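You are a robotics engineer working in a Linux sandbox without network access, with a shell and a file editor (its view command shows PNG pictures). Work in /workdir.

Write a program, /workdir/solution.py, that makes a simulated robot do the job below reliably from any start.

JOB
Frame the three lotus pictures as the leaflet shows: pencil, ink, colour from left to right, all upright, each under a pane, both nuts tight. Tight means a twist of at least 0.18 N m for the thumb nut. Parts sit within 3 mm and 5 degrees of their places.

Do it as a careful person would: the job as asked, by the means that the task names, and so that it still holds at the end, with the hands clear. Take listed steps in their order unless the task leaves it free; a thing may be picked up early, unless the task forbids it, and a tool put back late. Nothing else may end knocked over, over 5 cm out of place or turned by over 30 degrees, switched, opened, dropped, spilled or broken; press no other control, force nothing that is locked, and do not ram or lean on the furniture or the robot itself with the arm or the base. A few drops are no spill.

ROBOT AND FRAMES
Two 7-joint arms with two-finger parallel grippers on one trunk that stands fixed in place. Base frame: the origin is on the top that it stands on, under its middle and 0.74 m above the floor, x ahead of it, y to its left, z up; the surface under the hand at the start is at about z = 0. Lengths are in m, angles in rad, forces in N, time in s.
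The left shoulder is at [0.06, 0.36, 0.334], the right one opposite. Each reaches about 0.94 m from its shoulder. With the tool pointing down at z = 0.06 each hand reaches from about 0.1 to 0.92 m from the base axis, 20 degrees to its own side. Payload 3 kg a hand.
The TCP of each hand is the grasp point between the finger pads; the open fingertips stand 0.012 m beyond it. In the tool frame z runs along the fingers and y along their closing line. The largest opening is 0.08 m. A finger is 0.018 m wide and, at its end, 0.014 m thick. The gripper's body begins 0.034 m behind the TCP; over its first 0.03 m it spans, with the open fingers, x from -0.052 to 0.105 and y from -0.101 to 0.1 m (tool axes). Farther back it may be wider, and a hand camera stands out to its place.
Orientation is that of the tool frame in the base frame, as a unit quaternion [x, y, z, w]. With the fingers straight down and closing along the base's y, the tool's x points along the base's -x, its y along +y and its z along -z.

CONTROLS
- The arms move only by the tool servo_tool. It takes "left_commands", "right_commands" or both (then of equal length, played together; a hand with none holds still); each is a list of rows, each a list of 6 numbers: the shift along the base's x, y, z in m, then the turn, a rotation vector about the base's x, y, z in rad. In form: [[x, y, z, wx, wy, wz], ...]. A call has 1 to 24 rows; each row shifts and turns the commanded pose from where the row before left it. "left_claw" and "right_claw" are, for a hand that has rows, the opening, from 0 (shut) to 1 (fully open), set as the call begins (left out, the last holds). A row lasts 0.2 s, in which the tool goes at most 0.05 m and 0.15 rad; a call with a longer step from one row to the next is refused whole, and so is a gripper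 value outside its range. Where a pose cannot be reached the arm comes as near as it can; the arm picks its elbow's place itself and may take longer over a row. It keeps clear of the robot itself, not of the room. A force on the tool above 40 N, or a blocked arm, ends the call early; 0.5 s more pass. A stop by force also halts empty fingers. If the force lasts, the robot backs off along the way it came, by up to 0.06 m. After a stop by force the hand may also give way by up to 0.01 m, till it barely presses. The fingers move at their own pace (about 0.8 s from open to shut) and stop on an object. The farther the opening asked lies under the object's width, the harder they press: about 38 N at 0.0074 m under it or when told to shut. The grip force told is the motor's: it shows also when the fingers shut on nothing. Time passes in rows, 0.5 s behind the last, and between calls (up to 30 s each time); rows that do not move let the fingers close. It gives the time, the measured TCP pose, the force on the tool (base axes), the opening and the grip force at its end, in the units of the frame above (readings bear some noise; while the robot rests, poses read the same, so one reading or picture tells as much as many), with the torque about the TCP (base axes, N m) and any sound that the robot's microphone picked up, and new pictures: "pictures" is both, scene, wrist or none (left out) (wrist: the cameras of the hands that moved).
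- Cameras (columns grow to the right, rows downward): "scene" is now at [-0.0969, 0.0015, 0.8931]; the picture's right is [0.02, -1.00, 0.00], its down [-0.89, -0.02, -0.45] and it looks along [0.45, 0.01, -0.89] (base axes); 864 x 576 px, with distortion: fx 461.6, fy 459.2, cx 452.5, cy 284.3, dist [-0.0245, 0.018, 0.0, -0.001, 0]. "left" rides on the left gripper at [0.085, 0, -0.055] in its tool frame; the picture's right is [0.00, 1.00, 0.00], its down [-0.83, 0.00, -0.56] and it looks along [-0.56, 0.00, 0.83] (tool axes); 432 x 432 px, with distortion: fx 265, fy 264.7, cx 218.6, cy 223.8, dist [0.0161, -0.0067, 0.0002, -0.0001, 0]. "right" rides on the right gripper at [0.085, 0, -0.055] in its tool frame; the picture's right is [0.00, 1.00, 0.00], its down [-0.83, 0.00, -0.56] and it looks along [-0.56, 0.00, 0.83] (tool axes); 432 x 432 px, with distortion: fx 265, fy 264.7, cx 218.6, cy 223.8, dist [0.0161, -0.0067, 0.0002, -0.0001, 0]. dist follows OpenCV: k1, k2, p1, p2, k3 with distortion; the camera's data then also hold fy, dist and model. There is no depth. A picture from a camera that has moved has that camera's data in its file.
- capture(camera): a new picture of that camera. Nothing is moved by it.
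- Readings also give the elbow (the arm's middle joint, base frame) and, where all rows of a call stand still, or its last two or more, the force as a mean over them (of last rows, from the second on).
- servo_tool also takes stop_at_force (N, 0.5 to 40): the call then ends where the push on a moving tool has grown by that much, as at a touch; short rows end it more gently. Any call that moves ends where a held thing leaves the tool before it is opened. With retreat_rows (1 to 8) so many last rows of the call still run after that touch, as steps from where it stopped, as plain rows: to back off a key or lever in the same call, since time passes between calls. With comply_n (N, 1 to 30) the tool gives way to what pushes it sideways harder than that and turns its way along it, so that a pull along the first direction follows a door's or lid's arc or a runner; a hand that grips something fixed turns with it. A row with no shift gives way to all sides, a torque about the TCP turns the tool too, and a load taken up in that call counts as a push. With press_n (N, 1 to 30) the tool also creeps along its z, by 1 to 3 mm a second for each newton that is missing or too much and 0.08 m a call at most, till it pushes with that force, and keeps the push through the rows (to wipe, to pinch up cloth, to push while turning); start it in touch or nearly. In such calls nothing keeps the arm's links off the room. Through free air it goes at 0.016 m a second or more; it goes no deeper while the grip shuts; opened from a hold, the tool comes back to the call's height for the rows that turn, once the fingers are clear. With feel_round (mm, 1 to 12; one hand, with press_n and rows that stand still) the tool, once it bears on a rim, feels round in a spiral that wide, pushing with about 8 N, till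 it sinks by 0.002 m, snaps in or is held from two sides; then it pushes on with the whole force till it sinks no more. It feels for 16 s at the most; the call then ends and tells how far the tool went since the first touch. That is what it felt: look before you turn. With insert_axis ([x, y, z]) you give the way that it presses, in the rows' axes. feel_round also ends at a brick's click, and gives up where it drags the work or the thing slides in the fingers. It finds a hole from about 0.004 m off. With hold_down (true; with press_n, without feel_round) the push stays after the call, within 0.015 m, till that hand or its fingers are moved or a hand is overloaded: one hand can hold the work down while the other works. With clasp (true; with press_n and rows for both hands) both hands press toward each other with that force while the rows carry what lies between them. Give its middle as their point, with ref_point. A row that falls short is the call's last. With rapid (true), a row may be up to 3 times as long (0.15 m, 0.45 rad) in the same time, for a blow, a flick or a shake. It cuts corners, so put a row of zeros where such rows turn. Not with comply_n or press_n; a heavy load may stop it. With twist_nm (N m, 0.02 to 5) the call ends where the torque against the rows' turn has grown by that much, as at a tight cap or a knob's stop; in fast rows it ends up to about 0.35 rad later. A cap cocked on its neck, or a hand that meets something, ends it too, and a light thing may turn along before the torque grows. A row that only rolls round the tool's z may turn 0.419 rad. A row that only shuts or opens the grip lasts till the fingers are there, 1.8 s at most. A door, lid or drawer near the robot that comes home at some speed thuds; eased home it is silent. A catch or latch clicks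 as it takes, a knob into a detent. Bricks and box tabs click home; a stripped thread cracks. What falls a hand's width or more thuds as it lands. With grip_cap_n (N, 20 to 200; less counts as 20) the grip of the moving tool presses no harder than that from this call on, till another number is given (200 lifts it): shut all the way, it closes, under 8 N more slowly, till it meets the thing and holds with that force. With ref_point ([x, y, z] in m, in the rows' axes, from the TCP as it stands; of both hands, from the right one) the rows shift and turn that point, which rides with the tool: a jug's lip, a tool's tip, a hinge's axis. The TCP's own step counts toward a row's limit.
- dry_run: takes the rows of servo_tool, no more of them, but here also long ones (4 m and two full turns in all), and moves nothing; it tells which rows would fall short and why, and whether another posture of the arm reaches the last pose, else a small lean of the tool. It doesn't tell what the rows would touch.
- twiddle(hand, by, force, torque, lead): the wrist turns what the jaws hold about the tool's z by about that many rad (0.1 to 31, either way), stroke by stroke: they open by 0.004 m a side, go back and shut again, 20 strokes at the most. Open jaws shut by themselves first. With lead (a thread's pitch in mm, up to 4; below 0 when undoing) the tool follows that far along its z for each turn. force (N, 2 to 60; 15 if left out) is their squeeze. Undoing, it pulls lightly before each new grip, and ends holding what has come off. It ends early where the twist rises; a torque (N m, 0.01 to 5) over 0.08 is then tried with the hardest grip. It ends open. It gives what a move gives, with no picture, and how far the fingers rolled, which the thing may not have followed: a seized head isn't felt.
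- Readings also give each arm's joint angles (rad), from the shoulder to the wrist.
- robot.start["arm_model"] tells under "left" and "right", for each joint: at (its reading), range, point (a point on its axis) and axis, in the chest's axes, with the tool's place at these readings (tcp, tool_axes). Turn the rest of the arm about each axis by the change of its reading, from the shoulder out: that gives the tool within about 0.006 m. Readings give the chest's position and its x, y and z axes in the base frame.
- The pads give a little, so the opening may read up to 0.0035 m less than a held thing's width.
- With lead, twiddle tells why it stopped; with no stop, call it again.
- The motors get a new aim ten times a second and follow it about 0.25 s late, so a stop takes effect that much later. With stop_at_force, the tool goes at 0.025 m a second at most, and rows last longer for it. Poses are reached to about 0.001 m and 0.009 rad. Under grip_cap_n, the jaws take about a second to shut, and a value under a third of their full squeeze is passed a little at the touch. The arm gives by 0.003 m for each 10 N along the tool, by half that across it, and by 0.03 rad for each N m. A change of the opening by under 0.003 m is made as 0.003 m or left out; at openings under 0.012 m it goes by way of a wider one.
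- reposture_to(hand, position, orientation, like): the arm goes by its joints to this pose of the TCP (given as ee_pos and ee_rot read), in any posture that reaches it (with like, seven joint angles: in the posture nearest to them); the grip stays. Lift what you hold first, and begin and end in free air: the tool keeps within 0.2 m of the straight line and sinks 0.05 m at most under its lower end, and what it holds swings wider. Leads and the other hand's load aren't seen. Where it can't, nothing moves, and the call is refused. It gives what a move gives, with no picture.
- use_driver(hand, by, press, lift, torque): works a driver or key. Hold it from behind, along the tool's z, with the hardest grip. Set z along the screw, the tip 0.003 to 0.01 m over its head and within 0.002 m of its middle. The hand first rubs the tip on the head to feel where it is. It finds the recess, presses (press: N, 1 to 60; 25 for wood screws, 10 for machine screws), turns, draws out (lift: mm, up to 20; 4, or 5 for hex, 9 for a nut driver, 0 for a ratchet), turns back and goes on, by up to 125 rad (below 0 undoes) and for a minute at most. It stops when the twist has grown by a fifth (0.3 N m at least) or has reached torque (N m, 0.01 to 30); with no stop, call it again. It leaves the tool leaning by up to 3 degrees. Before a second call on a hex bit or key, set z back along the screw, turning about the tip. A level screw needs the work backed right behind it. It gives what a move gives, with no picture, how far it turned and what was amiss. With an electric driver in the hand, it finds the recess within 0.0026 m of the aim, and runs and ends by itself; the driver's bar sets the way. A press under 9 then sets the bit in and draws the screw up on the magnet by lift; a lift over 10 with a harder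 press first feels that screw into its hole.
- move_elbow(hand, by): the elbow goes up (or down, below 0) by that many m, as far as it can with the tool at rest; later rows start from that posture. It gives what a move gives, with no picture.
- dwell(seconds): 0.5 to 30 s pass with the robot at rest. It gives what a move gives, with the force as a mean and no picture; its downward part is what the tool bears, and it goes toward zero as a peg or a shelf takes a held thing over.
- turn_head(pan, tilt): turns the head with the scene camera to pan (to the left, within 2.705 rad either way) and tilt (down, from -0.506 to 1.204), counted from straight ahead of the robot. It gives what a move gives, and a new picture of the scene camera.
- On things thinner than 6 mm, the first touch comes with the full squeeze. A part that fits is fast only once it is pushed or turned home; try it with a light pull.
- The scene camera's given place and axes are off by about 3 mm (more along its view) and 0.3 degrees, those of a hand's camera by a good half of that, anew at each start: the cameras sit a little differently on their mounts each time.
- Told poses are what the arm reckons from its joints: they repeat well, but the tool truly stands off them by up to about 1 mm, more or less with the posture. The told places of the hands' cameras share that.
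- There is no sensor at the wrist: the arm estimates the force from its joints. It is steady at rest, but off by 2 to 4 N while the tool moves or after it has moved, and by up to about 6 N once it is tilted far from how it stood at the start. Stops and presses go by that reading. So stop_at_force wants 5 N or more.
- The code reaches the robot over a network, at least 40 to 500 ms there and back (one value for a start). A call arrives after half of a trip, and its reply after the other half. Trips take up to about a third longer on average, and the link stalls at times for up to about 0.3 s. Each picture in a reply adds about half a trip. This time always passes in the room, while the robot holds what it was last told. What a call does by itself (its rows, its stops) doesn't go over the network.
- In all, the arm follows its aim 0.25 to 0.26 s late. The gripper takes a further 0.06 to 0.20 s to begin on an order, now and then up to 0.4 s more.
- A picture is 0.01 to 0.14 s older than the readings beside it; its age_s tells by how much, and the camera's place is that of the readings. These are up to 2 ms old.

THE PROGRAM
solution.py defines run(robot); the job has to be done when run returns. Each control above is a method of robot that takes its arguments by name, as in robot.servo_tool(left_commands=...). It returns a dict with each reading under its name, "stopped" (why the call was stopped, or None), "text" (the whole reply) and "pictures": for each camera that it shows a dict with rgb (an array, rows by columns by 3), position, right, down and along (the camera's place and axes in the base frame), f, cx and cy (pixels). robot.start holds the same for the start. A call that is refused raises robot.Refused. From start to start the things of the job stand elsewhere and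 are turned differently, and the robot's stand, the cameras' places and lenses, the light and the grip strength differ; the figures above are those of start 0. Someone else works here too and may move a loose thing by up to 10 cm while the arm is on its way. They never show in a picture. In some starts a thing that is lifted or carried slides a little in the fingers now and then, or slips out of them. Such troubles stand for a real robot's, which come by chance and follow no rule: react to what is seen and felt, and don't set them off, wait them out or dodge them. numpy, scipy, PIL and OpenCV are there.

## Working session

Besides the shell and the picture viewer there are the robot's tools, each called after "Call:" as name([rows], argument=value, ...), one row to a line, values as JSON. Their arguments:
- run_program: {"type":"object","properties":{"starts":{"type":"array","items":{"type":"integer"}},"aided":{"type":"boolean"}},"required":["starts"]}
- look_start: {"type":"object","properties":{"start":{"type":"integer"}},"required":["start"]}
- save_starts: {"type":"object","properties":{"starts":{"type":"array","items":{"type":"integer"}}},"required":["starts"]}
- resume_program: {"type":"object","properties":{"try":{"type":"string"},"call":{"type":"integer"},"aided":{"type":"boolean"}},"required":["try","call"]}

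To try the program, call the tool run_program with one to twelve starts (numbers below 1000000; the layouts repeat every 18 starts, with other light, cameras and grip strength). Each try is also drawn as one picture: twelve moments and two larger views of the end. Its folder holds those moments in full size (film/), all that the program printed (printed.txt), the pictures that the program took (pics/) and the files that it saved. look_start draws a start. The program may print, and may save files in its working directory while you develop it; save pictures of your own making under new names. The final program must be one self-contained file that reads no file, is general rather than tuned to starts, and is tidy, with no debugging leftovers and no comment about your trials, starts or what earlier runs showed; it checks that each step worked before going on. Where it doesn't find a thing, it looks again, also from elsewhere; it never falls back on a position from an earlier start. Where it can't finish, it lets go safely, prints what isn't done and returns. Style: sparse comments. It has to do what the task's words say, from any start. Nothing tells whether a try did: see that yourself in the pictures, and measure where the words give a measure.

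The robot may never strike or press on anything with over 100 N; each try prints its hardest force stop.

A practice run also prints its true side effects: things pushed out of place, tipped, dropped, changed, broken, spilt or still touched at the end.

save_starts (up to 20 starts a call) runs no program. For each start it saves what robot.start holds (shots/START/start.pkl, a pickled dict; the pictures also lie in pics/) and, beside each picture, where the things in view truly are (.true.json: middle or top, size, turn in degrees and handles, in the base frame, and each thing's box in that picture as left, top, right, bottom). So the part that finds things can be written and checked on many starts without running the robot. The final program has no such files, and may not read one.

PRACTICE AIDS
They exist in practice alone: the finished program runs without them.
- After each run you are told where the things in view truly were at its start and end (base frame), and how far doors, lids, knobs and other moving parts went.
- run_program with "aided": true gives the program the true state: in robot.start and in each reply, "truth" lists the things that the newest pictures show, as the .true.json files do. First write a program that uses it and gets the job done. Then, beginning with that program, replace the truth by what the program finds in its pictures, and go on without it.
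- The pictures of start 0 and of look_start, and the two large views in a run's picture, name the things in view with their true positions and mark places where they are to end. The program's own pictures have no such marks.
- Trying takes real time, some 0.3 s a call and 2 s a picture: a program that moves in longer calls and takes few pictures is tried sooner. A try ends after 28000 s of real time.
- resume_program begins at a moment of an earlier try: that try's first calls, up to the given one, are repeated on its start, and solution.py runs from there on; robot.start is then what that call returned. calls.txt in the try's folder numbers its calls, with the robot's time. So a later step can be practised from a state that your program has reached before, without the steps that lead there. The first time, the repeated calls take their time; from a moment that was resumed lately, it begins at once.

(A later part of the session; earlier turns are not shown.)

```bash
cd /workdir && cat src/50_bench* src/05_dev*
```

```text
# ---------------------------------------------------------------- where things are

LEAST_SCORE = {"board": 0.25, "back": 0.55, "front": 0.4, "picture": 0.7, "pane": 0.6, "nut": 0.65}
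LANE = (FRONT_REST - BACK_REST) / 2  # from the back's middle to the gap between back and front
CLOSE_LOOK = 0.19
LOOKOUTS = [(0.02, -0.3), (0.02, 0.3), (0.06, 0), (-0.14, 0), (0.02, -0.5), (0.16, -0.36), (0.16, 0.36)]


def footprint(kind, margin=0.0):
    """Points all over a part's underside."""
    hx, hy = np.array(kind.half) + margin
    return grid(np.linspace(-hx, hx, int(hx / 0.0025) + 2), np.linspace(-hy, hy, int(hy / 0.0025) + 2), [-kind.thick])


def pane_in(tint):
    """The pane-shaped patch with the most tint in a plan of millimetre cells, as (mean tint, pose)."""
    patches = []
    for degrees in np.arange(-90, 90, 1.5):
        shape = cv2.warpAffine(np.pad(np.ones((79, 55), np.float32), ((11, 11), (23, 23))),
                               cv2.getRotationMatrix2D((50, 50), degrees, 1), (101, 101))
        _, mean, _, (j, i) = cv2.minMaxLoc(cv2.filter2D(tint, -1, shape / shape.sum(), borderType=cv2.BORDER_CONSTANT))
        patches.append((mean, (i - tint.shape[0] // 2) / 1000, (j - tint.shape[1] // 2) / 1000, 0, np.radians(degrees)))
    mean, *place = max(patches)
    return mean, flat(*place)


class Bench:
    """Keeps track of the parts."""

    def __init__(self, link, arms):
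        self.link, self.arms = link, arms
        self.scene_shift = np.zeros(2)
        self.board = self.back = self.front = None
        self.loose, self.mistaken, self.lookouts = [], [], []
        self.pictures, self.panes, self.closed, self.nuts = [], [], False, []
        self.watch = None

    @property
    def frame(self):
        return self.front if self.closed else self.back

    @property
    def frame_top(self):
        return BACK.top + self.closed * FRONT.thick

    @property
    def leaflet(self):
        """A wedge behind the board that takes in the standing leaflet."""
        return Part(LEAFLET, self.board.T @ pose((0.17, 0, -BOARD_TOP), (0, -1, 0)) @ flat(0.15))

    def others(self, part):
        nuts = [Part(NUT, self.front.T @ flat(0, y, NUT.thick)) for y in self.nuts]
        back = Part(BACK, raised(self.front.T, -FRONT.thick)) if self.closed else self.back
        return [p for p in (self.board, self.leaflet, back, self.front, *nuts, *self.loose) if p is not part]

    def depth(self, part, points, margin):
        return np.max([other.depth(points, margin) for other in self.others(part)], 0)

    def settle(self, part):
        """Lowers the part's pose onto whatever lies under it."""
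        T, points = level(part.T, 0), footprint(part.kind, -0.007) * [1, 1, 0]
        ground = self.depth(part, apply(T, points), 0.001)
        along_x, along_y, z = linprog([0, 0, 1], -points - [0, 0, 1], -ground, bounds=(-0.5, 0.5)).x
        part.T = T @ pose((0, 0, z), (np.arctan(along_y), -np.arctan(along_x), 0)) @ flat(z=part.kind.thick)

    def arms_for(self, T):
        return sorted(self.arms, key=lambda arm: -arm.sign * (T[1, 3] - self.board.T[1, 3] + 0.05))

    def engage(self, arm):
        """Gives the board over to one arm."""
        for other in self.arms:
            if other is not arm:
                other.park()
        if not arm.calibrated:
            self.calibrate(arm)
        return arm

    def survey(self):
        """Finds the parts in a picture of the scene camera."""
        for arm in self.arms:
            arm.park()
        view = View(self.link("capture", camera="scene")["pictures"]["scene"])
        view.T = flat(*self.scene_shift) @ view.T
        DEV.keep(view)  # DEV

        def find(kind, span=(0.22, 0.3), turn=np.pi, clear_of=None):
            for score, T in view.search(kind, flat(0.33, 0, kind.top), span, turn, 4):
                DEV.log("  scene", kind.name, "%.2f (%d %d %d)" % (score, *T[:2, 3] * 1e3, np.degrees(yaw_of(T))))  # DEV
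                if score > LEAST_SCORE[kind.name] and not (clear_of and clear_of.covers(T)):
                    return Part(kind, T)
            return None

        board = find(BOARD, (0.12, 0.2), 0.25)
        back = None if self.closed else find(back_holding(self.pictures, self.panes))
        front = find(FRONT, clear_of=back)
        if not (board and front and (back or self.closed or self.back and self.back.covers(front.T, 0.06))):
            raise Missing("the board or the frame is not in sight")
        self.board, self.back, self.front = board, back or self.back, front
        if self.closed:
            front.T = level(front.T, self.frame_top)
        self.loose, self.lookouts = [], list(LOOKOUTS)
        for kind in (PICTURE, NUT, PANE):
            for part in self.new_parts(view, kind, self.board.T @ flat(-0.03), (0.25, 0.54), self.mistaken):
                self.loose.append(part)

    def new_parts(self, view, kind, around, span, mistaken=()):
        """The parts of a kind in a view that are not yet accounted for."""
        laid = [Part(PICTURE, self.frame.T @ flat(y=POCKET_Y[name]), name) for name in self.pictures]
        for score, T in view.search(kind, level(around, kind.top), span, count=14 if kind is PANE else 6):
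            if score < LEAST_SCORE[kind.name] or not view.plausible(kind, T) or self.leaflet.depth(T[None, :3, 3]) > 0:
                continue
            name, T = view.read_picture(T) if kind is PICTURE else ("", T)
            parts = [*self.others(None), *laid, *mistaken]
            known = [p.T for p in parts if p.kind is kind and p.name == name]
            known += [p.T @ flat(*SUN) for p in parts if kind is NUT and p.name == "colour"]
            *there, here, beside = view.project([K[:3, 3] for K in known + [T, T @ flat(0.015)]])
            if all(norm(pixel - here) > norm(beside - here) for pixel in there):
                DEV.log("  found", name or kind.name, "%.2f (%d %d %d)" % (score, *T[:2, 3] * 1e3, np.degrees(yaw_of(T))))  # DEV
                yield Part(kind, T, name)

    def find(self, kind, needed, near, name=""):
        """The loose part of this kind that is nearest to a place on the frame; looks round while some are missing."""
        def known():
            return [part for part in self.loose if part.kind is kind and part.name == name]

        if kind is PANE and len(known()) < needed and not any(self.back.covers(p.T, 0.05) for p in known()):
            pane = Part(PANE, self.back.T)
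            self.loose += [pane] * self.spot_pane(pane)
        while len(known()) < needed and self.lookouts:
            T = self.board.T @ flat(*self.lookouts.pop(0))
            arm = self.engage(self.arms_for(T)[0])
            T[1, 3] = min(T[1, 3], self.arms[0].shoulder[1])
            arm.travel(arm.eye_on(T, 0.3))
            view = arm.look()
            self.loose += [part for part in self.new_parts(view, kind, T, (0.2, 0.22)) if view.locate(kind, part.T)]
        if not known():
            raise Missing(f"no {name or 'loose'} {kind.name} is in sight")
        return min(known(), key=lambda part: apart(part.T, self.frame.T @ near))

    def sight(self, arm, part, eye, span=0.02):
        """Updates the part's pose from a picture that the hand takes at eye."""
        arm.travel(eye)
        view = arm.look()
        fit = view.locate(part.kind, part.T, span)
        if not fit:
            raise Missing(f"the {part.kind.name} is not where it was")
        DEV.log("  sight", arm.side, part.kind.name, six(fit.T) * 1e3, "moved", between(part.T, fit.T) * 1e3, "%.2f" % fit.support)  # DEV
        part.T = fit.T
        return view, fit

    def plan_of_back(self, arm, y):
        view, _ = self.sight(arm, self.back, arm.eye_on(self.back.T @ flat(0.05, y), 0.26))
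        colours, seen = view.plan(raised(self.back.T, -PANE.thick), 0.15, 0.22, 0.001)
        return np.where(seen[..., None], colours, np.nan), view.T[:3, 3]

    def watch_back(self, arm, pane):
        """Notes how the back looks before a pane comes near it."""
        y = 0.06 * np.sign(pane.T[1, 3] - self.back.T[1, 3])
        self.watch = arm, y, self.plan_of_back(arm, y)[0]

    def spot_pane(self, pane):
        """Finds a pane on the back by the tint that it has added there."""
        if not self.watch:
            return False
        arm, y, before = self.watch
        now, eye = self.plan_of_back(self.engage(arm), y)
        change = now - before
        change -= np.nanmedian(change, (0, 1))
        paper = np.nanmedian(before[130:170, 200:240], (0, 1))
        expected = np.log1p(PANE_OPACITY * (np.exp(paper - before) * PANE_COLOUR - 1))
        change, expected = (c - 0.8 * c.mean(2, keepdims=True) for c in (change, expected))  # shadows count less
        share = np.nan_to_num((change * expected).sum(2) / (expected * expected + 3e-5).sum(2))
        tint, place = pane_in(np.clip(1.2 * cv2.medianBlur(np.float32(share), 5), -1, 1))
        DEV.log("  tint %.3f" % tint, six(place) * 1e3)  # DEV
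        DEV.picture(share * 100 + 80)  # DEV
        if tint < 0.28:
            return False
        seen, options = self.back.T @ place, []
        sight = seen[:3, 3] - eye
        for dz in np.arange(-0.016, 0.007, 0.002):
            pane.T = flat(*(sight * dz / sight[2])) @ seen
            self.settle(pane)
            options.append((abs(pane.T[2, 3] - seen[2, 3] - dz), dz, pane.T))
        pane.T = min(options)[2]
        DEV.log("  spotted", six(inv(self.back.T) @ pane.T) * 1e3)  # DEV
        if not self.back.covers(pane.T):
            arm.travel(arm.eye_on(pose(pane.T[:3, 3]), CLOSE_LOOK))
            pane.T = (arm.look().locate(PANE, pane.T, 0.014, surely_there=True) or pane).T
            DEV.log("  refined", six(inv(self.back.T) @ pane.T) * 1e3)  # DEV
        return True

    def inspect(self, arm, part):
        """Takes a close look at a part and at its neighbours."""
        if part.kind is PANE and self.back.covers(part.T, 0.05) and self.spot_pane(part):
            return
        try:
            view, _ = self.sight(self.engage(arm), part, arm.eye_on(pose(part.T[:3, 3]), CLOSE_LOOK), 0.035)
        except Missing:
            self.mistaken.append(part)
            raise
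        if part.kind is PICTURE:
            part.name, part.T = view.read_picture(part.T)
        for other in {*self.loose, self.frame, self.front}:
            if other is not part and part.kind is not FRONT and other.covers(part.T, 0.06):
                other.T = (view.locate(other.kind, other.T, 0.01) or other).T

    def calibrate(self, arm):
        """Finds how the hand's camera sits on its mount, from several views of the frame."""
        frame = self.frame
        surveyed, (x, y, z) = frame.T, frame.T[:3, 3]
        shots = [self.sight(arm, frame, arm.eye_on(flat(max(x, 0.24), y, z, arm.sign * yaw), distance, lean))
                 for distance, yaw, lean in ((0.22, 0, LEAN), (0.19, -1.2, LEAN), (0.17, -2.1, 0),
                                             (0.17, -0.8, 0), (0.17, 0.4, 0), (0.16, 0, LEAN))]
        height_spread = 0.0001 if tilt_of(frame.T) < 0.02 else 0.01

        def misfit(x):
            errors = [x[:3] / 0.003, x[3:6] / 0.005, [(x[8] - z) / height_spread]]
            for view, fit in shots:
                view.T = view.told @ from_six(x[:6])
                errors.append(view.misfit(from_six(x[6:]), fit.marks) * 0.3)
            return np.concatenate(errors)

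        best = least_squares(misfit, np.r_[np.zeros(6), six(frame.T)], x_scale=0.001)
        DEV.log("calibrate", arm.side, best.x * 1e3, "res %.2f" % (best.fun.std() / 0.3))  # DEV
        if best.fun.std() > 0.3:
            raise Missing("the frame moved while it was looked at")
        arm.mount_error, arm.calibrated, frame.T = from_six(best.x[:6]), True, from_six(best.x[6:])
        if not self.scene_shift.any():
            self.scene_shift = np.clip(between(surveyed, frame.T)[:2], -0.012, 0.012)
            for part in (self.board, self.front, *self.loose):
                part.T = flat(*self.scene_shift) @ part.T

    def rests_for(self, part):
        """Free places on the board to set a part down, the best first."""
        kind, steps = part.kind, np.arange(-10, 11) * 0.01
        shifts = sorted(grid(steps, steps, [0]), key=norm)
        if kind.sheet:
            spots = sorted((self.board.T @ flat(*rest) for rest in SHEET_RESTS), key=partial(apart, part.T))
        else:
            spots = [self.board.T @ flat(BACK_REST if part is self.back else FRONT_REST) @ pose(s) for s in shifts]
        for spot in spots:
            spot = level(spot, kind.top)
            if self.board.covers(spot, -0.06) and self.depth(part, apply(spot, footprint(kind)), 0.006).max() < 0.001:
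                yield spot
import pickle, time
import numpy as np
np.set_printoptions(precision=2, suppress=True, linewidth=200)
class DEV:
    calls = 0; views = 0; truth = {}; out = None; t = 0
    @classmethod
    def log(c, *a):
        if c.out is None: c.out = open('log.txt', 'w')
        print('[%d v%d %.0fs]' % (c.calls, c.views, c.t), *a, file=c.out, flush=True)
    @classmethod
    def note(c, control, args, r):
        c.calls += 1; c.t = r.get('time_s', c.t)
        extra = [l for l in r['text'].split('\n') if not l.startswith(('left_', 'right_', 'time', 'chest', 'head', 'left joints', 'right joints'))]
        if control == 'servo_tool' and not r.get('stopped') and len(' '.join(e for e in extra if 'so far' not in e)) > 30 and 'press_n' not in args:
            h = 'left' if 'left_commands' in args else 'right'
            c.log('    TEXT', extra, r[h + '_ee_pos'], r[h + '_joint angles'])
        if r.get('stopped') or control not in ('servo_tool', 'capture') or 'press_n' in args:
            h = args.get('hand') or ('left' if 'left_commands' in args else 'right')
            c.log('   ', control, h, np.array(r[h + '_ee_pos']) * 1e3, 'F', r[h + '_ft_force'], np.round(r[h + ('_joint angles' if control == 'reposture_to' else '_ft_torque')], 2), 'w', r[h + '_width'], (r.get('stopped') or '')[:150])
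            if extra and (control != 'servo_tool' or 'press_n' in args): c.log('     ', extra)
        for h in ('left', 'right'):
            if h + '_elbow' in r and abs(r[h + '_elbow'][1]) > 0.45: c.log('ELBOW', h, r[h + '_elbow'], r[h + '_joint angles'])
    @classmethod
    def keep(c, v):
        c.views += 1
        pickle.dump(dict(lens={k: x for k, x in v.lens.items() if k != 'rgb'}, png=cv2.imencode('.png', v.lens['rgb'])[1], T=v.T, free=np.packbits(v.free), tool=getattr(v, 'tool', None)), open('v%03d.pkl' % c.views, 'wb'))
    rng = np.random.default_rng(); DROP = {}; SPOIL = {}; left = None; drops = 0; MOST = 6
    @classmethod
    def picture(c, im): cv2.imwrite('d%03d.png' % c.views, np.clip(im, 0, 255).astype(np.uint8)[::-1, ::-1])
    @classmethod
    def spoil(c, goal, kind, attempt):
        if attempt or kind.name not in c.SPOIL: return goal
        a = c.rng.uniform(0, 6.3); d = c.SPOIL[kind.name] * np.array([np.cos(a), np.sin(a)])
        c.log('  SPOIL', d * 1e3); return flat(*d) @ goal
    ZONE = {}; job = None; zone = None; ROWS = (4, 34)
    @classmethod
    def lifted(c, arm):
        c.arm = arm; c.left = c.zone = None; k = arm.load.kind.name; key = (k, len(c.job.steps_left()))
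        if c.drops >= c.MOST or c.seen[key] >= c.EACH: return
        if k in c.ZONE and not c.job.bench.back.covers(arm.load.T, 0.035): c.zone = c.rng.uniform(*c.ZONE[k]); c.seen[key] += 1
        elif c.rng.random() < c.DROP.get(k, 0): c.left = int(c.rng.integers(*c.ROWS)); c.seen[key] += 1
    import collections; seen = collections.Counter(); EACH = 1
    @classmethod
    def robot(c, robot):
        plain = robot.servo_tool
        def servo_tool(**a):
            if c.left is None and c.zone is None or not c.arm.load: return plain(**a)
            h = c.arm.side; rows = a[h + '_commands']
            if c.zone is not None:
                p = (c.arm.tool @ c.arm.hold)[:3, 3] + np.cumsum([[0] * 6] + rows, 0)[:, :3]
                y = abs(apply(inv(c.job.bench.back.T), p)[:, 1]); i = int(np.argmax(y < c.zone))
                if i == 0: return plain(**a)
                rows = rows[:i - 1] + [(np.array(rows[i - 1]) * (y[i - 1] - c.zone) / (y[i - 1] - y[i])).tolist()]
            elif len(rows) < c.left or 'stop_at_force' in a:
                c.left -= len(rows); c.left = None if 'stop_at_force' in a else c.left
                return plain(**a)
            else: rows = rows[:c.left]
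            plain(**dict(a, **{h + '_commands': rows})); c.left = c.zone = None; c.drops += 1
            plain(**{h + '_commands': [[0] * 6], h + '_claw': (c.arm.grip.width + 0.012) / 0.08})
            r = plain(**{h + '_commands': [[0] * 6]}); c.calls += 2
            c.log('DROPPED', c.arm.load.kind.name, six(inv(c.job.bench.back.T) @ c.arm.tool @ c.arm.hold) * 1e3)
            return dict(r, stopped='dev drop')
        robot.servo_tool = servo_tool
```

```bash
cd /workdir && cat src/30_view*; cat dev/ev.sh dev/lg.sh dev/nuts.sh; cat build.py dev/ed.py
```

```text
# ---------------------------------------------------------------- seeing

CELL = 0.002
RESTING = [0.005, 0.005, 2e-4, 1e-3, 1e-3, 0.05]  # spread of a pose that lies level at a known height
PANE_TINT, PANE_OPACITY, PANE_COLOUR = 0.1, 0.22, (0.57, 0.68, 0.68)  # the colour is relative to paper


class View:
    """One picture with the pose of its camera."""

    def __init__(self, picture, mount_error=np.eye(4)):
        self.lens = picture
        self.rgb = picture["rgb"].astype(np.float32)
        self.log = np.log(self.rgb + 12)
        u, _, vt = np.linalg.svd(np.array([picture[k] for k in ("right", "down", "along")], float).T)
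        self.told = pose(picture["position"])
        self.told[:3, :3] = u @ vt
        self.T = self.told @ mount_error
        self.free = np.zeros(self.rgb.shape[:2], np.uint8)
        self.free[2:-2, 2:-2] = 1

    def project(self, points):
        lens = self.lens
        q = (np.asarray(points, float) - self.T[:3, 3]) @ self.T[:3, :3]
        depth = np.maximum(q[..., 2], 1e-3)
        x, y = q[..., 0] / depth, q[..., 1] / depth
        r = np.minimum(x * x + y * y, 2.5)
        k1, k2, p1, p2, k3 = lens.get("dist", np.zeros(5))
        gain = 1 + r * (k1 + r * (k2 + r * k3))
        u = x * gain + 2 * p1 * x * y + p2 * (r + 2 * x * x)
        v = y * gain + 2 * p2 * x * y + p1 * (r + 2 * y * y)
        return np.stack([lens["f"] * u + lens["cx"], lens.get("fy", lens["f"]) * v + lens["cy"]], -1)

    def hide(self, points):
        pixels = np.clip(self.project(points), -3000, 3000).round().astype(np.int32)
        cv2.fillConvexPoly(self.free, cv2.convexHull(pixels), 0)

    def sample(self, image, pixels):
        pixels = pixels.astype(np.float32)
        return (cv2.remap(image, pixels, None, cv2.INTER_LINEAR, borderMode=cv2.BORDER_REPLICATE),
                cv2.remap(self.free, pixels, None, cv2.INTER_NEAREST) > 0)

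    def plan(self, T, hx, hy, cell=CELL):
        """Log colours on the xy plane of T, indexed [x, y], and where they are in sight."""
        nx, ny = round(hx / cell), round(hy / cell)
        x, y = np.meshgrid(np.arange(-nx, nx + 1) * cell, np.arange(-ny, ny + 1) * cell, indexing="ij")
        blur = 0.4 * cell * self.lens["f"] / norm(self.T[:3, 3] - T[:3, 3])
        image = cv2.GaussianBlur(self.log, (0, 0), blur) if blur > 0.5 else self.log
        return self.sample(image, self.project(apply(T, np.stack([x, y, 0 * x], -1))))

    def search(self, kind, around, span, turn=np.pi, count=1):
        """Best matches of a part in the plane of a pose and within span of it, as (score, pose)."""
        radius = norm(kind.half)
        pad = int(radius / CELL) + 8
        colours, seen = self.plan(around, span[0] + pad * CELL, span[1] + pad * CELL)
        seen = cv2.erode(seen.astype(np.float32), np.ones((3, 3), np.uint8))
        nx, ny = seen.shape[0] - 2 * pad, seen.shape[1] - 2 * pad
        sight = apply(inv(around), self.T[:3, 3])
        layers = []
        for weights, contrast, edges in kind.rough:
            gx, gy = np.gradient(cv2.GaussianBlur(colours @ np.float32(weights), (0, 0), 0.8))
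            scale = seen / np.sqrt(gx * gx + gy * gy + (contrast / 3) ** 2)
            layers.append((gx * scale, gy * scale, edges))
        step = min(0.004 / radius, 0.1)
        n = 0 if kind is NUT else int(np.ceil(min(turn, np.pi / 2) / step))
        best, best_yaw = np.full((nx, ny), -1, np.float32), np.zeros((nx, ny))
        total = sum(len(edges) for _, _, edges in layers)
        for yaw in np.arange(-n, n + 1) * step:
            R = flat(yaw=yaw)[:2, :2]
            score, weight = np.zeros((2, nx, ny), np.float32)
            for gx, gy, edges in layers:
                spots = edges[:, :2] @ R.T - edges[:, 2:3] * sight[:2] / sight[2]
                cells = np.clip(np.round(spots / CELL).astype(int) + pad, 0, 2 * pad)
                for (i, j), (a, b) in zip(cells.tolist(), (edges[:, 6:8] @ R.T * edges[:, 9:10]).tolist()):
                    window = np.s_[i:i + nx, j:j + ny]
                    score -= a * gx[window] + b * gy[window]
                    weight += seen[window]
            score /= np.maximum(weight, 0.6 * total)
            best_yaw[score > best] = yaw
            best = np.maximum(best, score)
        found, r = [], int(min(kind.half) / CELL)
        for _ in range(count):
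            i, j = np.unravel_index(best.argmax(), best.shape)
            place = flat((i - nx // 2) * CELL, (j - ny // 2) * CELL, 0, best_yaw[i, j])
            found.append((float(best[i, j]), around @ place))
            best[max(0, i - r):i + r + 1, max(0, j - r):j + r + 1] = -1
        return found

    def find_edges(self, kind, T, reach):
        """Where the picture shows each edge piece, within reach pixels of where T puts it."""
        def pixel(points):
            return self.project(apply(T, points))

        edges = kind.edges
        points = edges[:, :3].copy()
        at = pixel(points)
        along = pixel(points + edges[:, 3:6]) - at
        normal = along[:, ::-1] * [1, -1] / (norm(along, axis=1)[:, None] + 1e-9)
        normal *= np.sign(((pixel(points + 1e-3 * edges[:, 6:9]) - at) * normal).sum(1))[:, None]
        lower = points - edges[:, 10:11] * [0, 0, 1]
        side = ((pixel(lower) - at) * normal).sum(1)
        merged = (side > 0) & ((side < 2) | kind.solid)
        points[merged] += (lower - points)[merged] * (1 if kind.solid else 0.5)
        at = pixel(points)
        offsets = np.arange(-reach - 2, reach + 2.1, 0.5)
        grid = (at[:, None, None] + np.linspace(-0.85, 0.85, 9)[:, None, None] * along[:, None, None]
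                + offsets[:, None] * normal[:, None, None])
        image = (self.log if kind is PANE else self.rgb) @ np.float32(kind.colour)
        values, free = self.sample(image, grid.reshape(len(at), -1, 2))
        seen = free.all(1) & ((side <= 0) | merged | (side > 2 * reach))
        profile = values.reshape(len(at), 9, -1).mean(1)
        slope = -2 * edges[:, 9:10] * gaussian_filter1d(profile, 2 if kind is PANE else 1.2, order=1, mode="nearest")
        before, here, after = slope[:, 3:-5], slope[:, 4:-4], slope[:, 5:-3]
        usual = max(np.median(here[seen].max(1)), 1e-6) if seen.any() else 1.0
        merit = np.minimum(here / usual, 1) - 0.25 * (offsets[4:-4] / reach) ** 2
        merit[(here <= before) | (here < after) | (here < 0.3 * usual)] = -1
        pick = np.arange(len(at)), merit.argmax(1)
        a, b, c = before[pick], here[pick], after[pick]
        shift = offsets[4:-4][pick[1]] + 0.25 * (a - c) / np.minimum(a - 2 * b + c, -1e-9)
        found = seen & (merit[pick] > 0)
        return (points[found], (at + normal * shift[:, None])[found], normal[found]), found, seen

    def misfit(self, T, marks):
        points, at, normal = marks
        return ((self.project(apply(T, points)) - at) * normal).sum(1)

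    def fit(self, kind, guess, spread, reaches):
        """Pose that lays the part's edges on those of the picture; spread weighs the guess."""
        T, trust = guess, 1 / np.array(spread) ** 2
        for reach in reaches:
            marks, found, seen = self.find_edges(kind, T, reach)
            for i in range(5):
                error = self.misfit(T, marks)
                J = np.stack([self.misfit(T @ from_six(e), marks) - error for e in np.eye(6) * 1e-5], 1) * 1e5
                weight = 2 / (1 + (error / max(0.8, reach * 0.6 ** i)) ** 2) ** 2
                pull = J.T @ (weight * error) + trust * six(inv(guess) @ T)
                T = T @ from_six(-np.linalg.solve(J.T @ (J * weight[:, None]) + np.diag(trust), pull))
        close = np.abs(self.misfit(T, marks)) < 1
        facing = kind.edges[:, 6:8] ** 2
        support = facing[found][close].sum(0) / np.maximum(facing[seen].sum(0), 6)
        return Fit(T, float(support.min()), tuple(m[close] for m in marks))

    def best_fit(self, kind, guess, spread, *plans):
        return max((self.fit(kind, guess, spread, reaches) for reaches in plans), key=lambda fit: fit.support)

    def refit(self, kind, T):
        """Fit of a level part that lies within a few millimetres of T."""
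        best, steps = Fit(T, 0.0, ()), np.arange(-2, 3) * 0.003
        for shift in sorted(grid(steps, steps, [0]), key=norm):
            fit = self.best_fit(kind, T @ pose(shift), RESTING, (4, 2, 2), (10, 6, 4, 2, 2))
            best = fit if fit.support > best.support else best
            if best.support > 0.8:
                break
        return best

    def guesses(self, kind, T, span):
        """Poses to start a fit from: as known, then nearby, then higher, lower and tilted."""
        yield T
        sight = T[:3, 3] - self.T[:3, 3]
        slopes = (0.4, 0.8) if kind is NUT else (0.2, 0.45)
        tilts = [(0, 0, 0)] + [(s * np.sin(a), s * np.cos(a), 0) for s in slopes for a in np.arange(8) * np.pi / 4]
        for tilt in tilts:
            for z in kind.top + np.array([0, 0.012, -0.008, 0.028]):
                around = flat(*(sight * (z - T[2, 3]) / sight[2])) @ level(T) @ pose(w=tilt)
                score, match = self.search(kind, around, (span, span), 0.25)[0]
                if score > 0.4:
                    yield match

    def locate(self, kind, T, span=0.02, surely_there=False):
        """Fit of a part that rests near T, or None."""
        turn, best = 1e-4 if kind is NUT else 0.1, Fit(T, 0.0, ())
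        for guess in self.guesses(kind, T, span):
            fit = self.best_fit(kind, guess, [0.01, 0.01, 0.01, 0.15, 0.15, turn], (2, 2, 2), (6, 4, 2, 2))
            if fit.support > best.support and (surely_there or self.plausible(kind, fit.T)):
                best = fit
                if fit.support > 0.85:
                    break
        DEV.log("   best", kind.name, six(best.T) * 1e3, round(best.support, 2)) if best.support < 0.85 else 0  # DEV
        if best.support < 0.65:
            return None
        for top in np.array([BOARD_TOP, 0, RIB_TOP, BACK.top - POCKET_DEPTH, BACK.top]) + kind.thick:
            if abs(best.T[2, 3] - top) < (0.004 if kind is NUT else 0.002) and tilt_of(best.T) * max(kind.half) < 0.0015:
                return self.fit(kind, level(best.T, top), [*RESTING[:5], turn], (3, 2, 2))
        return best

    def plausible(self, kind, T):
        """No part lies in the table, and a pane only tints what is behind it."""
        if kind is PANE:
            steps = np.array([-0.006, -0.0045, -0.003, 0.003, 0.0045, 0.006])[:, None, None]
            values, free = self.sample(self.log, self.project(apply(T, kind.edges[:, :3] + steps * kind.edges[:, 6:9])))
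            contrast = (values[:3].mean(0) - values[3:].mean(0))[free.all(0)]
            tinted = (abs(contrast @ GREEN - PANE_TINT) < 0.065) & (abs(contrast @ LIGHT) < 0.25)
            if tinted.sum() <= 0.8 * len(tinted):
                return False
        return T[2, 3] > kind.thick - 0.005

    def read_picture(self, T):
        """Which lotus picture lies at T, and its pose with x toward the sun."""
        colours, seen = self.plan(T, 0.035, 0.023, 0.001)
        grey = np.exp(colours.mean(2))
        paper = cv2.morphologyEx(cv2.GaussianBlur(grey, (0, 0), 0.8), cv2.MORPH_CLOSE, np.ones((9, 9)))
        lines = (1 - grey / paper) * seen
        if lines[50:, 33:].sum() > lines[:21, :14].sum():
            T = T @ flat(yaw=np.pi)
        hue, ink = (colours @ np.float32(BLUE))[seen].std(), lines[seen].mean()
        self.debug = hue, ink, lines[50:, 33:].mean(), lines[:21, :14].mean()  # DEV
        return "colour" if hue > 0.2 else "ink" if ink > 0.034 else "pencil", T


@dataclass
class Fit:
    T: np.ndarray
    support: float
    marks: tuple
#!/bin/bash
# ev.sh RUN regex [cols]
grep -h "${2:-SPOIL\|SETB\|limit\|ELBOW\|ASIDE\|TIGHT\|DROPPED\|fell\|tight\|TEXT}" /workdir/runs/$1/log.txt | sed 's/np.float64//; s/  */ /g; s/\([1-9]\.[0-9]\)[0-9]\+/\1/g' | cut -c1-${3:-150}
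#!/bin/bash
# lg.sh RUN from-regex n
grep -v "hop\|reposture\|servo_tool.*changed by as\|stops so far" /workdir/runs/$1/log.txt | sed -n "/$2/,\$p" | head -${3:-40} | sed 's/  */ /g; s/\([0-9]\.[0-9]\)[0-9]\+/\1/g' | cut -c1-${4:-130}
#!/bin/bash
for r in /workdir/runs/$1*; do echo -n "== $(basename $r)"; grep -h "twiddle\|fingers rolled\|off nut\|seated nut\|STEADY" $r/log.txt | sed "s/  */ /g; s/'stops so far[^']*', //; s/^\[[0-9]* v[0-9]* //; s/ F \[.*//; s/the twist at the wrist rose to the torque asked for/TW/; s/\([0-9]\.[0-9]\)[0-9]\+/\1/g; s/^[0-9]*s\]//; s/fingers rolled: //; s/strokes: /x/; s/stopped: //; s/twiddle \(.\)[a-z]* \[ *[-0-9.]* *[-0-9.]*/\1/; s/off nut [0-9.]* \[ *\([-0-9.]*\).*/off \1/; s/seated nut \[ *[-0-9.]* *[-0-9.]* *\([-0-9.]*\).*/\nseat \1/; s/STEADY.*/HOLD/" | tr -d "[]',\n" | sed 's/seat/\nseat/g'; echo; done
import glob,sys
final='final' in sys.argv
fs=[f for f in sorted(glob.glob('/workdir/src/[0-9]*.py')) if not(final and 'dev' in f)]+[a for a in sys.argv[1:] if a.endswith('.py')]
s='\n\n'.join(open(f).read() for f in fs)
if final: s=''.join(l for l in s.splitlines(True) if not l.rstrip().endswith('# DEV'))
open('/workdir/solution.py','w').write(s); compile(s,'solution.py','exec'); print(len(s.splitlines()),'lines')
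def sub(f,a,b):
    f='/workdir/src/'+{'dev':'05_dev','head':'10_head','parts':'20_parts','view':'30_view','arm':'40_arm','bench':'50_bench','job':'60_job'}[f]+'.py'
    s=open(f).read()
    if isinstance(a,tuple):
        assert s.count(a[0])==1,(f,a,s.count(a[0])); i=s.index(a[0]); j=s.index(a[1],i) if a[1] else len(s); s=s[:i]+b+s[j:]
    else:
        assert s.count(a)==1,(f,a,s.count(a)); s=s.replace(a,b)
    open(f,'w').write(s)
```

```bash
cd /workdir && grep -n "STEADY" runs/033_*/log.txt; grep -n -B12 -A14 "505\|force on the tool\|above 40" runs/033_start29/log.txt | cut -c1-230 | head -80; cat runs/033_start29/printed.txt
```

```text
runs/033_start19/log.txt:226:[408 v51 617s] STEADY left [-0.16  0.56  0.19]
runs/033_start21/log.txt:222:[395 v51 608s] STEADY left [0.47 0.47 0.26]
runs/033_start23/log.txt:242:[439 v53 637s] STEADY left [ 0.89  0.38 -0.02]
runs/033_start24/log.txt:202:[355 v48 620s] STEADY right [ 0.13 -0.37  0.42]
runs/033_start29/log.txt:196:[356 v45 639s] STEADY left [  9.02 -13.31   2.76]
runs/033_start29/log.txt:214:[379 v48 680s] STEADY left [ 0.25 -0.22  0.03]
runs/033_start32/log.txt:203:[356 v48 543s] STEADY left [0.28 0.25 0.05]
runs/033_start34/log.txt:205:[364 v48 593s] STEADY left [-0.16  0.14  0.04]
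32-[44 v13 74s]   sight left back [237.19  33.2   26.39  -0.34   0.06  45.68] moved [-0.19 -0.77 -0.05 -0.72 -0.45 -0.19] 0.69
33-[44 v13 74s] calibrate left [  0.39  -1.25  -1.75  -1.34  -1.22  -0.43 235.8   33.52  27.    -0.48  -0.32  44.85] res 0.30
34-[46 v13 78s]     reposture_to left [387.7 253.4 119.2] F [0.5, 0.9, -0.8] [ 0.42  0.09 -0.15  2.57  0.17  0.98  0.13] w 0.0801 
35-[48 v14 80s]   sight left picture [356.07 253.95  19.07  -0.01  -0.01  44.7 ] moved [-1.82  0.51  0.07 -0.01 -0.01 -1.72] 1.00
36-[48 v14 80s] BRING picture pencil left
37-[50 v15 82s]   sight left picture [356.28 254.07  19.01  -0.01   0.07  44.97] moved [ 0.21  0.12 -0.06 -0.01  0.09  0.26] 1.00
38-[52 v15 89s]   at grip [-0.01 -0.15  0.09] [ -2.78   0.    11.   500.     0.  ] 0.068 0.0
39-[53 v15 91s]   shut 540 17.4
40-[57 v16 96s]   hold [-0.22 -0.07  0.18  0.14  1.49 -2.41] 1.00 28
41-[57 v16 96s]   frame again [ 0.07 -0.15  0.06  0.45  0.34 -0.11] 1.00 34
42-[60 v16 102s]    hop [-0.8  -0.01 -0.29 -0.07 -1.57  2.19] 0.85
43-[62 v16 106s]    hop [-0.1  -0.01  0.21 -0.07 -1.57  2.19] 0.15
44:[63 v16 108s]     servo_tool left [229.7 113.1  35.1] F [0.4, 0.9, -0.7] [ 0.01 -0.14  0.16] w 0.054 stopped in row 11 (left hand): the force on the tool changed by as much as was asked; the commanded pose now lies on the row's
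45-[64 v16 110s]   seated picture [ 0.1   0.01  0.19  0.07  1.57 -2.19]
46-[68 v16 117s]     reposture_to left [261.8 113.3 124.2] F [0.8, 0.4, 0.2] [ 0.58 -0.04  0.17  2.73  0.44  0.89  0.39] w 0.0599 
47-[70 v17 119s]   sight left picture [232.41 114.71  24.     0.     0.01  43.48] moved [ 0.04  1.41 -0.19 -0.06 -1.56  0.92] 1.00
48-[70 v17 119s]   off picture 0.21188625291168606 [0.09 0.09 0.09 0.08]
49:[73 v17 128s]     servo_tool left [260.4 115.8  39.1] F [1.6, 1.3, 0.9] [0.01 0.05 0.04] w 0.0199 stopped in row 14 (left hand): the force on the tool changed by as much as was asked; the commanded pose now lies on the row's li
50:[77 v17 136s]     servo_tool left [206.1 113.6  39.2] F [0.4, 0.8, 0.3] [ 0.08 -0.07  0.04] w 0.0199 stopped in row 14 (left hand): the force on the tool changed by as much as was asked; the commanded pose now lies on the row's
51-[79 v17 139s]   proud [-0.1 -0. ]
52-[79 v17 139s] LAID pencil picture
53-[81 v17 142s]     reposture_to left [272.5 350.7 118.9] F [0.7, 0.2, -0.8] [ 0.03 -0.24  0.01  2.97  0.03  0.92  0.01] w 0.0199 
54-[83 v18 145s]   sight left picture [221.71 353.1   19.07   0.    -0.    45.57] moved [-1.49  1.81  0.07  0.   -0.   -0.86] 1.00
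55-[83 v18 145s] BRING picture ink left
56-[85 v19 148s]   sight left picture [221.56 353.47  19.05  -0.     0.01  45.48] moved [-0.15  0.37 -0.02 -0.    0.01 -0.09] 1.00
57-[87 v19 153s]   at grip [ 0.78 -0.48 -0.2 ] [  0.26   0.    11.05 700.     0.  ] 0.068 0.0
58-[88 v19 155s]   shut 540 18.3
59-[92 v20 164s]   hold [ 0.32 -0.33  0.33 -0.54  0.47 -0.67] 1.00 19
60-[92 v20 164s]   frame again [ 0.01 -0.24 -0.17 -0.08 -0.59 -0.98] 1.00 84
61-[95 v20 170s]    hop [-0.93 -0.44  0.42  0.56 -0.45 -1.18] 0.96
62-[97 v20 172s]    hop [ 0.17 -0.24  0.02  0.56 -0.45 -1.18] 0.28
63:[98 v20 176s]     servo_tool left [236.6  34.6  35.3] F [2.3, -1.1, 1.5] [-0.1  -0.03 -0.14] w 0.054 stopped in row 11 (left hand): the force on the tool changed by as much as was asked; the commanded pose now lies on the row's
64-[99 v20 177s]   seated picture [ 0.13  0.04  0.68 -3.12  0.4  -0.01]
65-[103 v20 183s]     reposture_to left [265.8  34.1 125.1] F [0.1, 0.9, 0.6] [0.39 0.11 0.48 2.55 0.43 0.88 0.53] w 0.0602 
66-[105 v21 185s]   sight left picture [235.92  34.76  23.96   0.     0.02  43.74] moved [-0.08  0.03 -0.71  3.12 -0.38  0.12] 1.00
67-[105 v21 185s]   off picture 0.06723051735206542 [0.15 0.14 0.15 0.14]
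68:[108 v21 195s]     servo_tool left [265.   35.9  39. ] F [0.9, 1.2, 1.2] [-0.05 -0.1   0.03] w 0.0202 stopped in row 14 (left hand): the force on the tool changed by as much as was asked; the commanded pose now lies on the row'
69:[112 v21 203s]     servo_tool left [208.7  34.   39. ] F [1.2, -0.1, 0.1] [0.03 0.14 0.02] w 0.0202 stopped in row 14 (left hand): the force on the tool changed by as much as was asked; the commanded pose now lies on the row's 
70-[114 v21 206s]   proud [-0.1 -0.1]
71-[114 v21 206s] LAID ink picture
72-[116 v21 209s]     reposture_to left [257.5 248.8 119.2] F [0.5, -0.2, 0.2] [ 0.25 -0.23  0.16  2.95  0.29  0.9   0.16] w 0.0202 
73-[118 v22 211s]   sight left picture [226.24 248.21  19.12  -0.01  -0.02  43.65] moved [-1.7  -1.2   0.12 -0.01 -0.02 -2.78] 1.00
74-[118 v22 211s] BRING picture colour left
75-[120 v23 214s]   sight left picture [226.3  248.46  19.15  -0.    -0.06  43.48] moved [ 0.06  0.25  0.03  0.   -0.04 -0.16] 1.00
76-[122 v23 220s]   at grip [ 0.46  0.39 -0.15] [ -1.26   0.    11.1  600.     0.  ] 0.068 0.0
77-[123 v23 222s]   shut 540 18.2
78-[127 v24 230s]   hold [0.24 0.54 0.01 0.36 1.26 0.51] 1.00 21
79-[127 v24 230s]   frame again [ 0.08  0.25  0.04  0.09 -0.11  0.63] 1.00 54
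80-[130 v24 236s]    hop [-0.27  0.13  0.34 -0.31 -1.22  1.  ] 0.28
81:[131 v24 239s]     servo_tool left [238.8 -44.9  35.2] F [1.5, 0.5, 1.7] [-0.02  0.05  0.04] w 0.054 stopped in row 11 (left hand): the force on the tool changed by as much as was asked; the commanded pose now lies on the row's
82-[132 v24 241s]   seated picture [ 0.37  0.07  0.26 -0.32  3.11 -2.93]
83-[136 v24 247s]     reposture_to left [269.7 -45.8 124.7] F [1.3, 1.0, -0.8] [0.56 0.26 0.4  2.34 0.39 0.9  0.67] w 0.0602 
84-[138 v25 248s]   sight left picture [239.97 -46.45  23.99   0.01  -0.    45.06] moved [ 0.07 -1.55 -0.27  0.33 -3.11  2.98] 1.00
85-[138 v25 248s]   off picture 0.4591862113474954 [-0.06 -0.06 -0.06 -0.06]
86:[141 v25 258s]     servo_tool left [268.1 -45.3  39. ] F [2.1, 3.0, 0.1] [-0.22  0.02  0.1 ] w 0.0204 stopped in row 15 (left hand): the force on the tool changed by as much as was asked; the commanded pose now lies on the row'
87:[145 v25 266s]     servo_tool left [212.5 -47.7  39.1] F [1.1, 0.7, 0.7] [-0.04  0.03 -0.1 ] w 0.0204 stopped in row 14 (left hand): the force on the tool changed by as much as was asked; the commanded pose now lies on the row'
88-[147 v25 269s]   proud [-0.2 -0.1]
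89-[147 v25 269s] LAID colour picture
90-[149 v25 273s]     reposture_to left [419.3 380.3 360.2] F [-0.9, 0.2, -0.3] [-0.05 -0.61 -0.    2.58 -0.    1.17 -0.05] w 0.0204 
91-[152 v25 279s]     reposture_to right [ 405.5 -174.4  117.2] F [1.0, 2.0, 1.9] [0.17 0.19 0.24 2.43 0.18 1.   0.29] w 0.0801 
92-[154 v26 281s]   sight right pane [ 375.52 -175.56   17.93   -0.      0.01   47.68] moved [-0.23 -1.37 -0.07 -0.    0.01  1.26] 1.00
93-[154 v26 281s] BRING pane  right
94-[156 v26 284s]     reposture_to right [311.1 -23.8 196.8] F [0.6, -0.6, 0.4] [0.36 0.03 0.44 2.39 0.36 1.12 0.54] w 0.0801 
95-[158 v27 286s]   sight right back [235.94  33.2   27.13   0.2    0.02  45.21] moved [-0.04 -0.14  0.07  0.08  0.01  0.8 ] 0.99
96-[160 v28 289s]   sight right pane [ 375.67 -175.53   17.83    0.02    0.03   45.37] moved [ 0.15  0.03 -0.1   0.02  0.02 -2.31] 1.00
97-[162 v28 295s]   at grip [ 0.3  -0.75  0.07] [ -2.78   0.    12.   500.     0.  ] 0.068 0.0
98-[163 v28 297s]   shut 540 17.9
99-[167 v29 305s]   hold [-0.1  -0.73  0.21  0.12  1.2   0.4 ] 1.00 28
100-[167 v29 305s]   frame again [ 0.04 -0.02 -0.09 -0.19 -0.01  0.8 ] 1.00 34
101-[170 v29 311s]    hop [ 0.85 -0.04  0.66 -0.06 -1.23  0.24] 0.87
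102-[172 v29 314s]    hop [-0.35 -0.24 -0.24 -0.06 -1.23  0.24] 0.34
103-[174 v29 317s]    hop [-0.15 -0.04  0.06 -0.06 -1.23  0.24] 0.14
104:[175 v29 320s]     servo_tool right [230.6 113.3  39.1] F [0.6, 2.2, 3.3] [-0.11  0.01  0.22] w 0.054 stopped in row 9 (right hand): the force on the tool changed by as much as was asked; the commanded pose now lies on the row
105-[177 v29 323s]   seated pane [ 0.55  0.64 -0.06  0.06  1.23 -0.24]
106-[179 v29 326s]   off pane 0.652660925328924 [-0.07 -0.17 -0.06 -0.16]
107-[179 v29 326s]   off pane 0.652660925328924 [-0.07 -0.17 -0.06 -0.16]
108:[183 v29 335s]     servo_tool right [260.8 114.5  42.1] F [-0.5, 2.4, 2.6] [-0.22  0.03  0.27] w 0.0213 stopped in row 14 (right hand): the force on the tool changed by as much as was asked; the commanded pose now lies on the 
109:[188 v29 345s]     servo_tool right [205.5 111.8  42. ] F [0.8, 1.3, 2.7] [-0.15  0.07 -0.05] w 0.0213 stopped in row 14 (right hand): the force on the tool changed by as much as was asked; the commanded pose now lies on the r
110-[191 v29 349s]   proud [-0.5 -0.3]
111-[191 v29 349s] LAID pencil pane
Setback: the nut is not where it was
The pictures are framed.
```

```bash
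cd /workdir && dev/lg.sh 033_start35 "BRING nut" 90 170; cat runs/033_start35/printed.txt
```

```text
[460 v53 702s] BRING nut None
[460 v53 702s] ASIDE nut
[464 v54 706s] sight right nut [ 332.2 -281.6 20.9 0. -0.0 -9.3] moved [ 0.2 0.0 0.0 0.0 0.0 -0.1] 0.9
[466 v55 708s] sight right nut [ 332.7 -281.7 21. -0.0 -0.0 -9.6] moved [ 0.4 -0.1 0.0 -0.0 0.0 -0.2] 1.0
[468 v55 715s] at grip [-0.1 -0.1 -0.5] [ 0.0 -0.0 3.6 284.3 -779.3] 0.0 0.0
[469 v55 716s] shut 252 26.6
[478 v56 733s] sight right nut [409.6 29.9 20.9 0.0 -0.0 -9.5] moved [-0.7 0.3 -0.0 0.0 -0. 0.0] 0.9
[478 v56 733s] BRING nut right
[480 v57 737s] sight right nut [410.3 30.3 20.9 0.0 -0.0 -9.5] moved [ 0.7 0.4 0.0 0. 0.0 -0. ] 0.9
[482 v57 743s] at grip [ 0.0 -0.2 -0.5] [ -0. -0. 1.6 -0. 1047.2] 0.0 0.0
[483 v57 744s] shut 245 26.4
[486 v58 749s] hold [-0.2 -0.8 0.5 -0. 0. -0. ] 1.0 34
[486 v58 749s] frame again [-5.0 -5.4 -0.3 -0. 0.0 8.5] 0.6 8
[494 v58 760s] seated nut [-0.4 0.1 5.7 1.2 -6.2 -3.5]
[495 v58 773s] servo_tool right [ 235.2 -118.9 50.7] F [-0.3, 0.4, -0.6] [-0.0 -0.1 -0.0] w 0.0 stopped in row 4 (right hand): it sank and bears again, or is held from tw
[495 v58 773s] ['the right tool went since the first touch: [-0.0, -0.0, -0.0]', 'stopped in row 4 (right hand): it sank and bears again, or is held from two sides; the c
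[501 v59 780s] sight right nut [ 234.4 -120.0 51.0 -15.0 -12.5 14.2] moved [ -0.4 -0.5 0.7 0.4 -54.5 0.8] 1.0
[501 v59 780s] best picture [ 244.4 -187.8 25.1 113.7 -88.1 3091.1] 0.6
[501 v59 780s] off nut 15.5 [-5.3 -5.3 -5.3 -5.3]
[501 v59 780s] BRING nut left
[506 v60 789s] sight left nut [ 233.6 -120.5 51. -2.0 0.7 14.2] moved [-0.7 -0.4 -0. 12.8 13.3 -0.0] 0.9
[508 v60 795s] at grip [-0.0 0.0 -1.1 ] [ -0. -0. 1.6 -0. 523.6] 0.0 0.0
[509 v60 797s] shut 250 26.9
[512 v61 800s] hold [-0.0 0.7 -0.5 -0. 0. -0. ] 1.0 34
[512 v61 800s] frame again [-0.7 -0.1 0.0 0.4 -0.6 -1.0] 0.9 50
[524 v61 815s] seated nut [ 0.0 0.4 0.5 0.4 -0.7 -0.2]
[530 v62 823s] sight left nut [ 244.7 -104.7 56.7 -1.8 -28.5 -4.2] moved [ -0.1 -0.5 0.1 -2.3 -27.7 -0.0] 1.0
[530 v62 823s] best picture [ 244.9 -186.1 21.3 60.4 -10.3 3108.5] 0.6
[530 v62 823s] off nut 0.2 [0.5 0.5 0.5 0.5]
[532 v63 825s] best nut [ 245.0 -104.4 56.5 12.1 -0.3 -4.2] 0.7
[532 v63 825s] sight left nut [ 245.0 -104.4 56.5 12.1 -0.3 -4.2] moved [ 0.2 0.2 -0.2 12.1 -0.3 -0.0] 0.7
[534 v63 833s] at grip [ 0.4 0.1 -0.1 ] [-0. 0. 1.6 -0. 0. ] 0.0 0.0
[535 v63 898s] twiddle left [ 244.7 -102.4 56.4] F [1.0, 0.5, -0.4] [-0.1 0.3 0.0] w 0.0 
[535 v63 898s] ['fingers rolled: 17.9', 'strokes: 7']
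[537 v63 966s] twiddle left [ 246.1 -102.7 54.8] F [0.0, -0.6, 1.2] [-0.1 0.1 -0.0] w 0.0 
[537 v63 966s] ['fingers rolled: 17.9', 'strokes: 7']
[539 v63 992s] twiddle left [ 246.3 -102. 53.3] F [0.8, -1.1, -0.9] [ 0.0 0.1 -0.0] w 0.0 the twist at the wrist rose to the torque asked for
[539 v63 992s] ['fingers rolled: 1.8', 'strokes: 3', 'stopped: the twist at the wrist rose to the torque asked for']
[544 v64 999s] sight left front [245.8 29.1 37.4 0.0 0.0 -6.6] moved [ 0.9 2.1 0.2 0.0 0.0 -4.7 ] 1.0
[551 v65 1007s] sight right nut [ 245.5 -102.1 50.9 29.1 -13.5 -4.3] moved [ 0.5 2.3 0.1 17.0 -13.2 -0.1] 0.9
[551 v65 1007s] best picture [ 245.3 -184.1 21.9 58.9 170.1 3089.0] 0.5
[551 v65 1007s] off nut 0.3 [0.6 0.6 0.6 0.6]
[551 v65 1007s] TIGHT -0.1
[558 v66 1016s] sight left nut [316. 410.5 20.9 0. -0.0 -8.5] moved [ 0.1 -0.3 -0.0 -0. -0.0 -0. ] 0.9
[558 v66 1016s] tight nut
[558 v66 1016s] BRING nut None
[558 v66 1016s] ASIDE nut
[562 v67 1019s] sight left nut [316.1 410.5 20.9 0. -0.0 -8.5] moved [ 0.1 -0.0 0. -0. -0. 0.0] 0.9
[564 v68 1022s] sight left nut [315.7 410.7 20.9 -0.0 -0. -8.5] moved [-0.3 0.1 -0.0 -0.0 0.0 -0. ] 0.9
[566 v68 1028s] at grip [-0.3 -0.0 -0.3] [ 0.0 0.0 3.6 284.3 779.3] 0.0 0.0
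[567 v68 1030s] shut 243 25.8
[576 v69 1048s] sight left nut [411.1 30. 20.9 0. -0.0 0.4] moved [-0.1 0.0 0.3 -1.6 0.8 -0. ] 0.9
[576 v69 1048s] BRING nut right
[581 v70 1057s] sight right nut [411.8 30.3 21.0 0.0 -0.0 0.4] moved [ 0.7 0.3 0.0 0. -0. 0.0] 1.0
[583 v70 1063s] at grip [-0.2 -0.6 -0.6] [ -0. -0. 1.6 -0. 1047.2] 0.0 0.0
[584 v70 1065s] shut 252 26.2
[587 v71 1069s] hold [ 0.1 -0.4 0.1 -0. 0. -0. ] 1.0 34
[587 v71 1069s] frame again [ 0.1 -0.3 0.5 1.3 -0.0 -0.1] 0.9 85
[600 v71 1086s] seated nut [ 0.1 0.4 0.2 -3.7 2.4 7.9]
[606 v72 1093s] sight right nut [247.3 161.6 56.8 11.3 -66.2 0.5] moved [ -0.3 0.1 0.5 15.0 -68.6 0.2] 1.0
[606 v72 1093s] off nut 0.8 [0.5 0.5 0.5 0.5]
[608 v73 1095s] sight right nut [246.9 161.5 57.1 6.7 2.5 0.3] moved [-0.3 -0.1 0.2 6.7 2.5 -0.5] 0.8
[610 v73 1102s] at grip [-0.1 0.0 -0.7] [-0. 0. 1.6 -0. 0. ] 0.0 0.0
[611 v73 1166s] twiddle right [246.7 160.7 56.4] F [-0.2, 0.1, -0.3] [-0.1 -0.1 0.0] w 0.0 
[611 v73 1166s] ['fingers rolled: 16.7', 'strokes: 6']
[613 v73 1230s] twiddle right [247.7 158.9 54. ] F [-0.2, -0.1, -1.1] [ 0.0 -0.1 0.1] w 0.0 
[613 v73 1230s] ['fingers rolled: 15.7', 'strokes: 6']
[615 v73 1268s] twiddle right [246.5 159.4 51.6] F [1.5, 0.4, -0.2] [-0.1 0.0 -0.0] w 0.0 the twist at the wrist rose to the torque asked for
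[615 v73 1268s] ['fingers rolled: 5.6', 'strokes: 4', 'stopped: the twist at the wrist rose to the torque asked for']
[623 v74 1280s] sight left front [245.5 27.0 37.5 -0.0 -0.0 -6.0] moved [-0.6 -1.7 0.2 -0.1 -0.1 -0.3] 0.9
[627 v75 1283s] sight left nut [246.9 159.6 51.3 38.8 -40.1 0.1] moved [ -0.0 -1.8 -0.0 32.1 -42.6 -0.3] 1.0
[627 v75 1283s] off nut 0.8 [1.1 1.1 1.1 1.1]
[627 v75 1283s] TIGHT 0.1
Setback: the pane slipped out of the fingers
Setback: the pane slipped out of the fingers
The pictures are framed.
```

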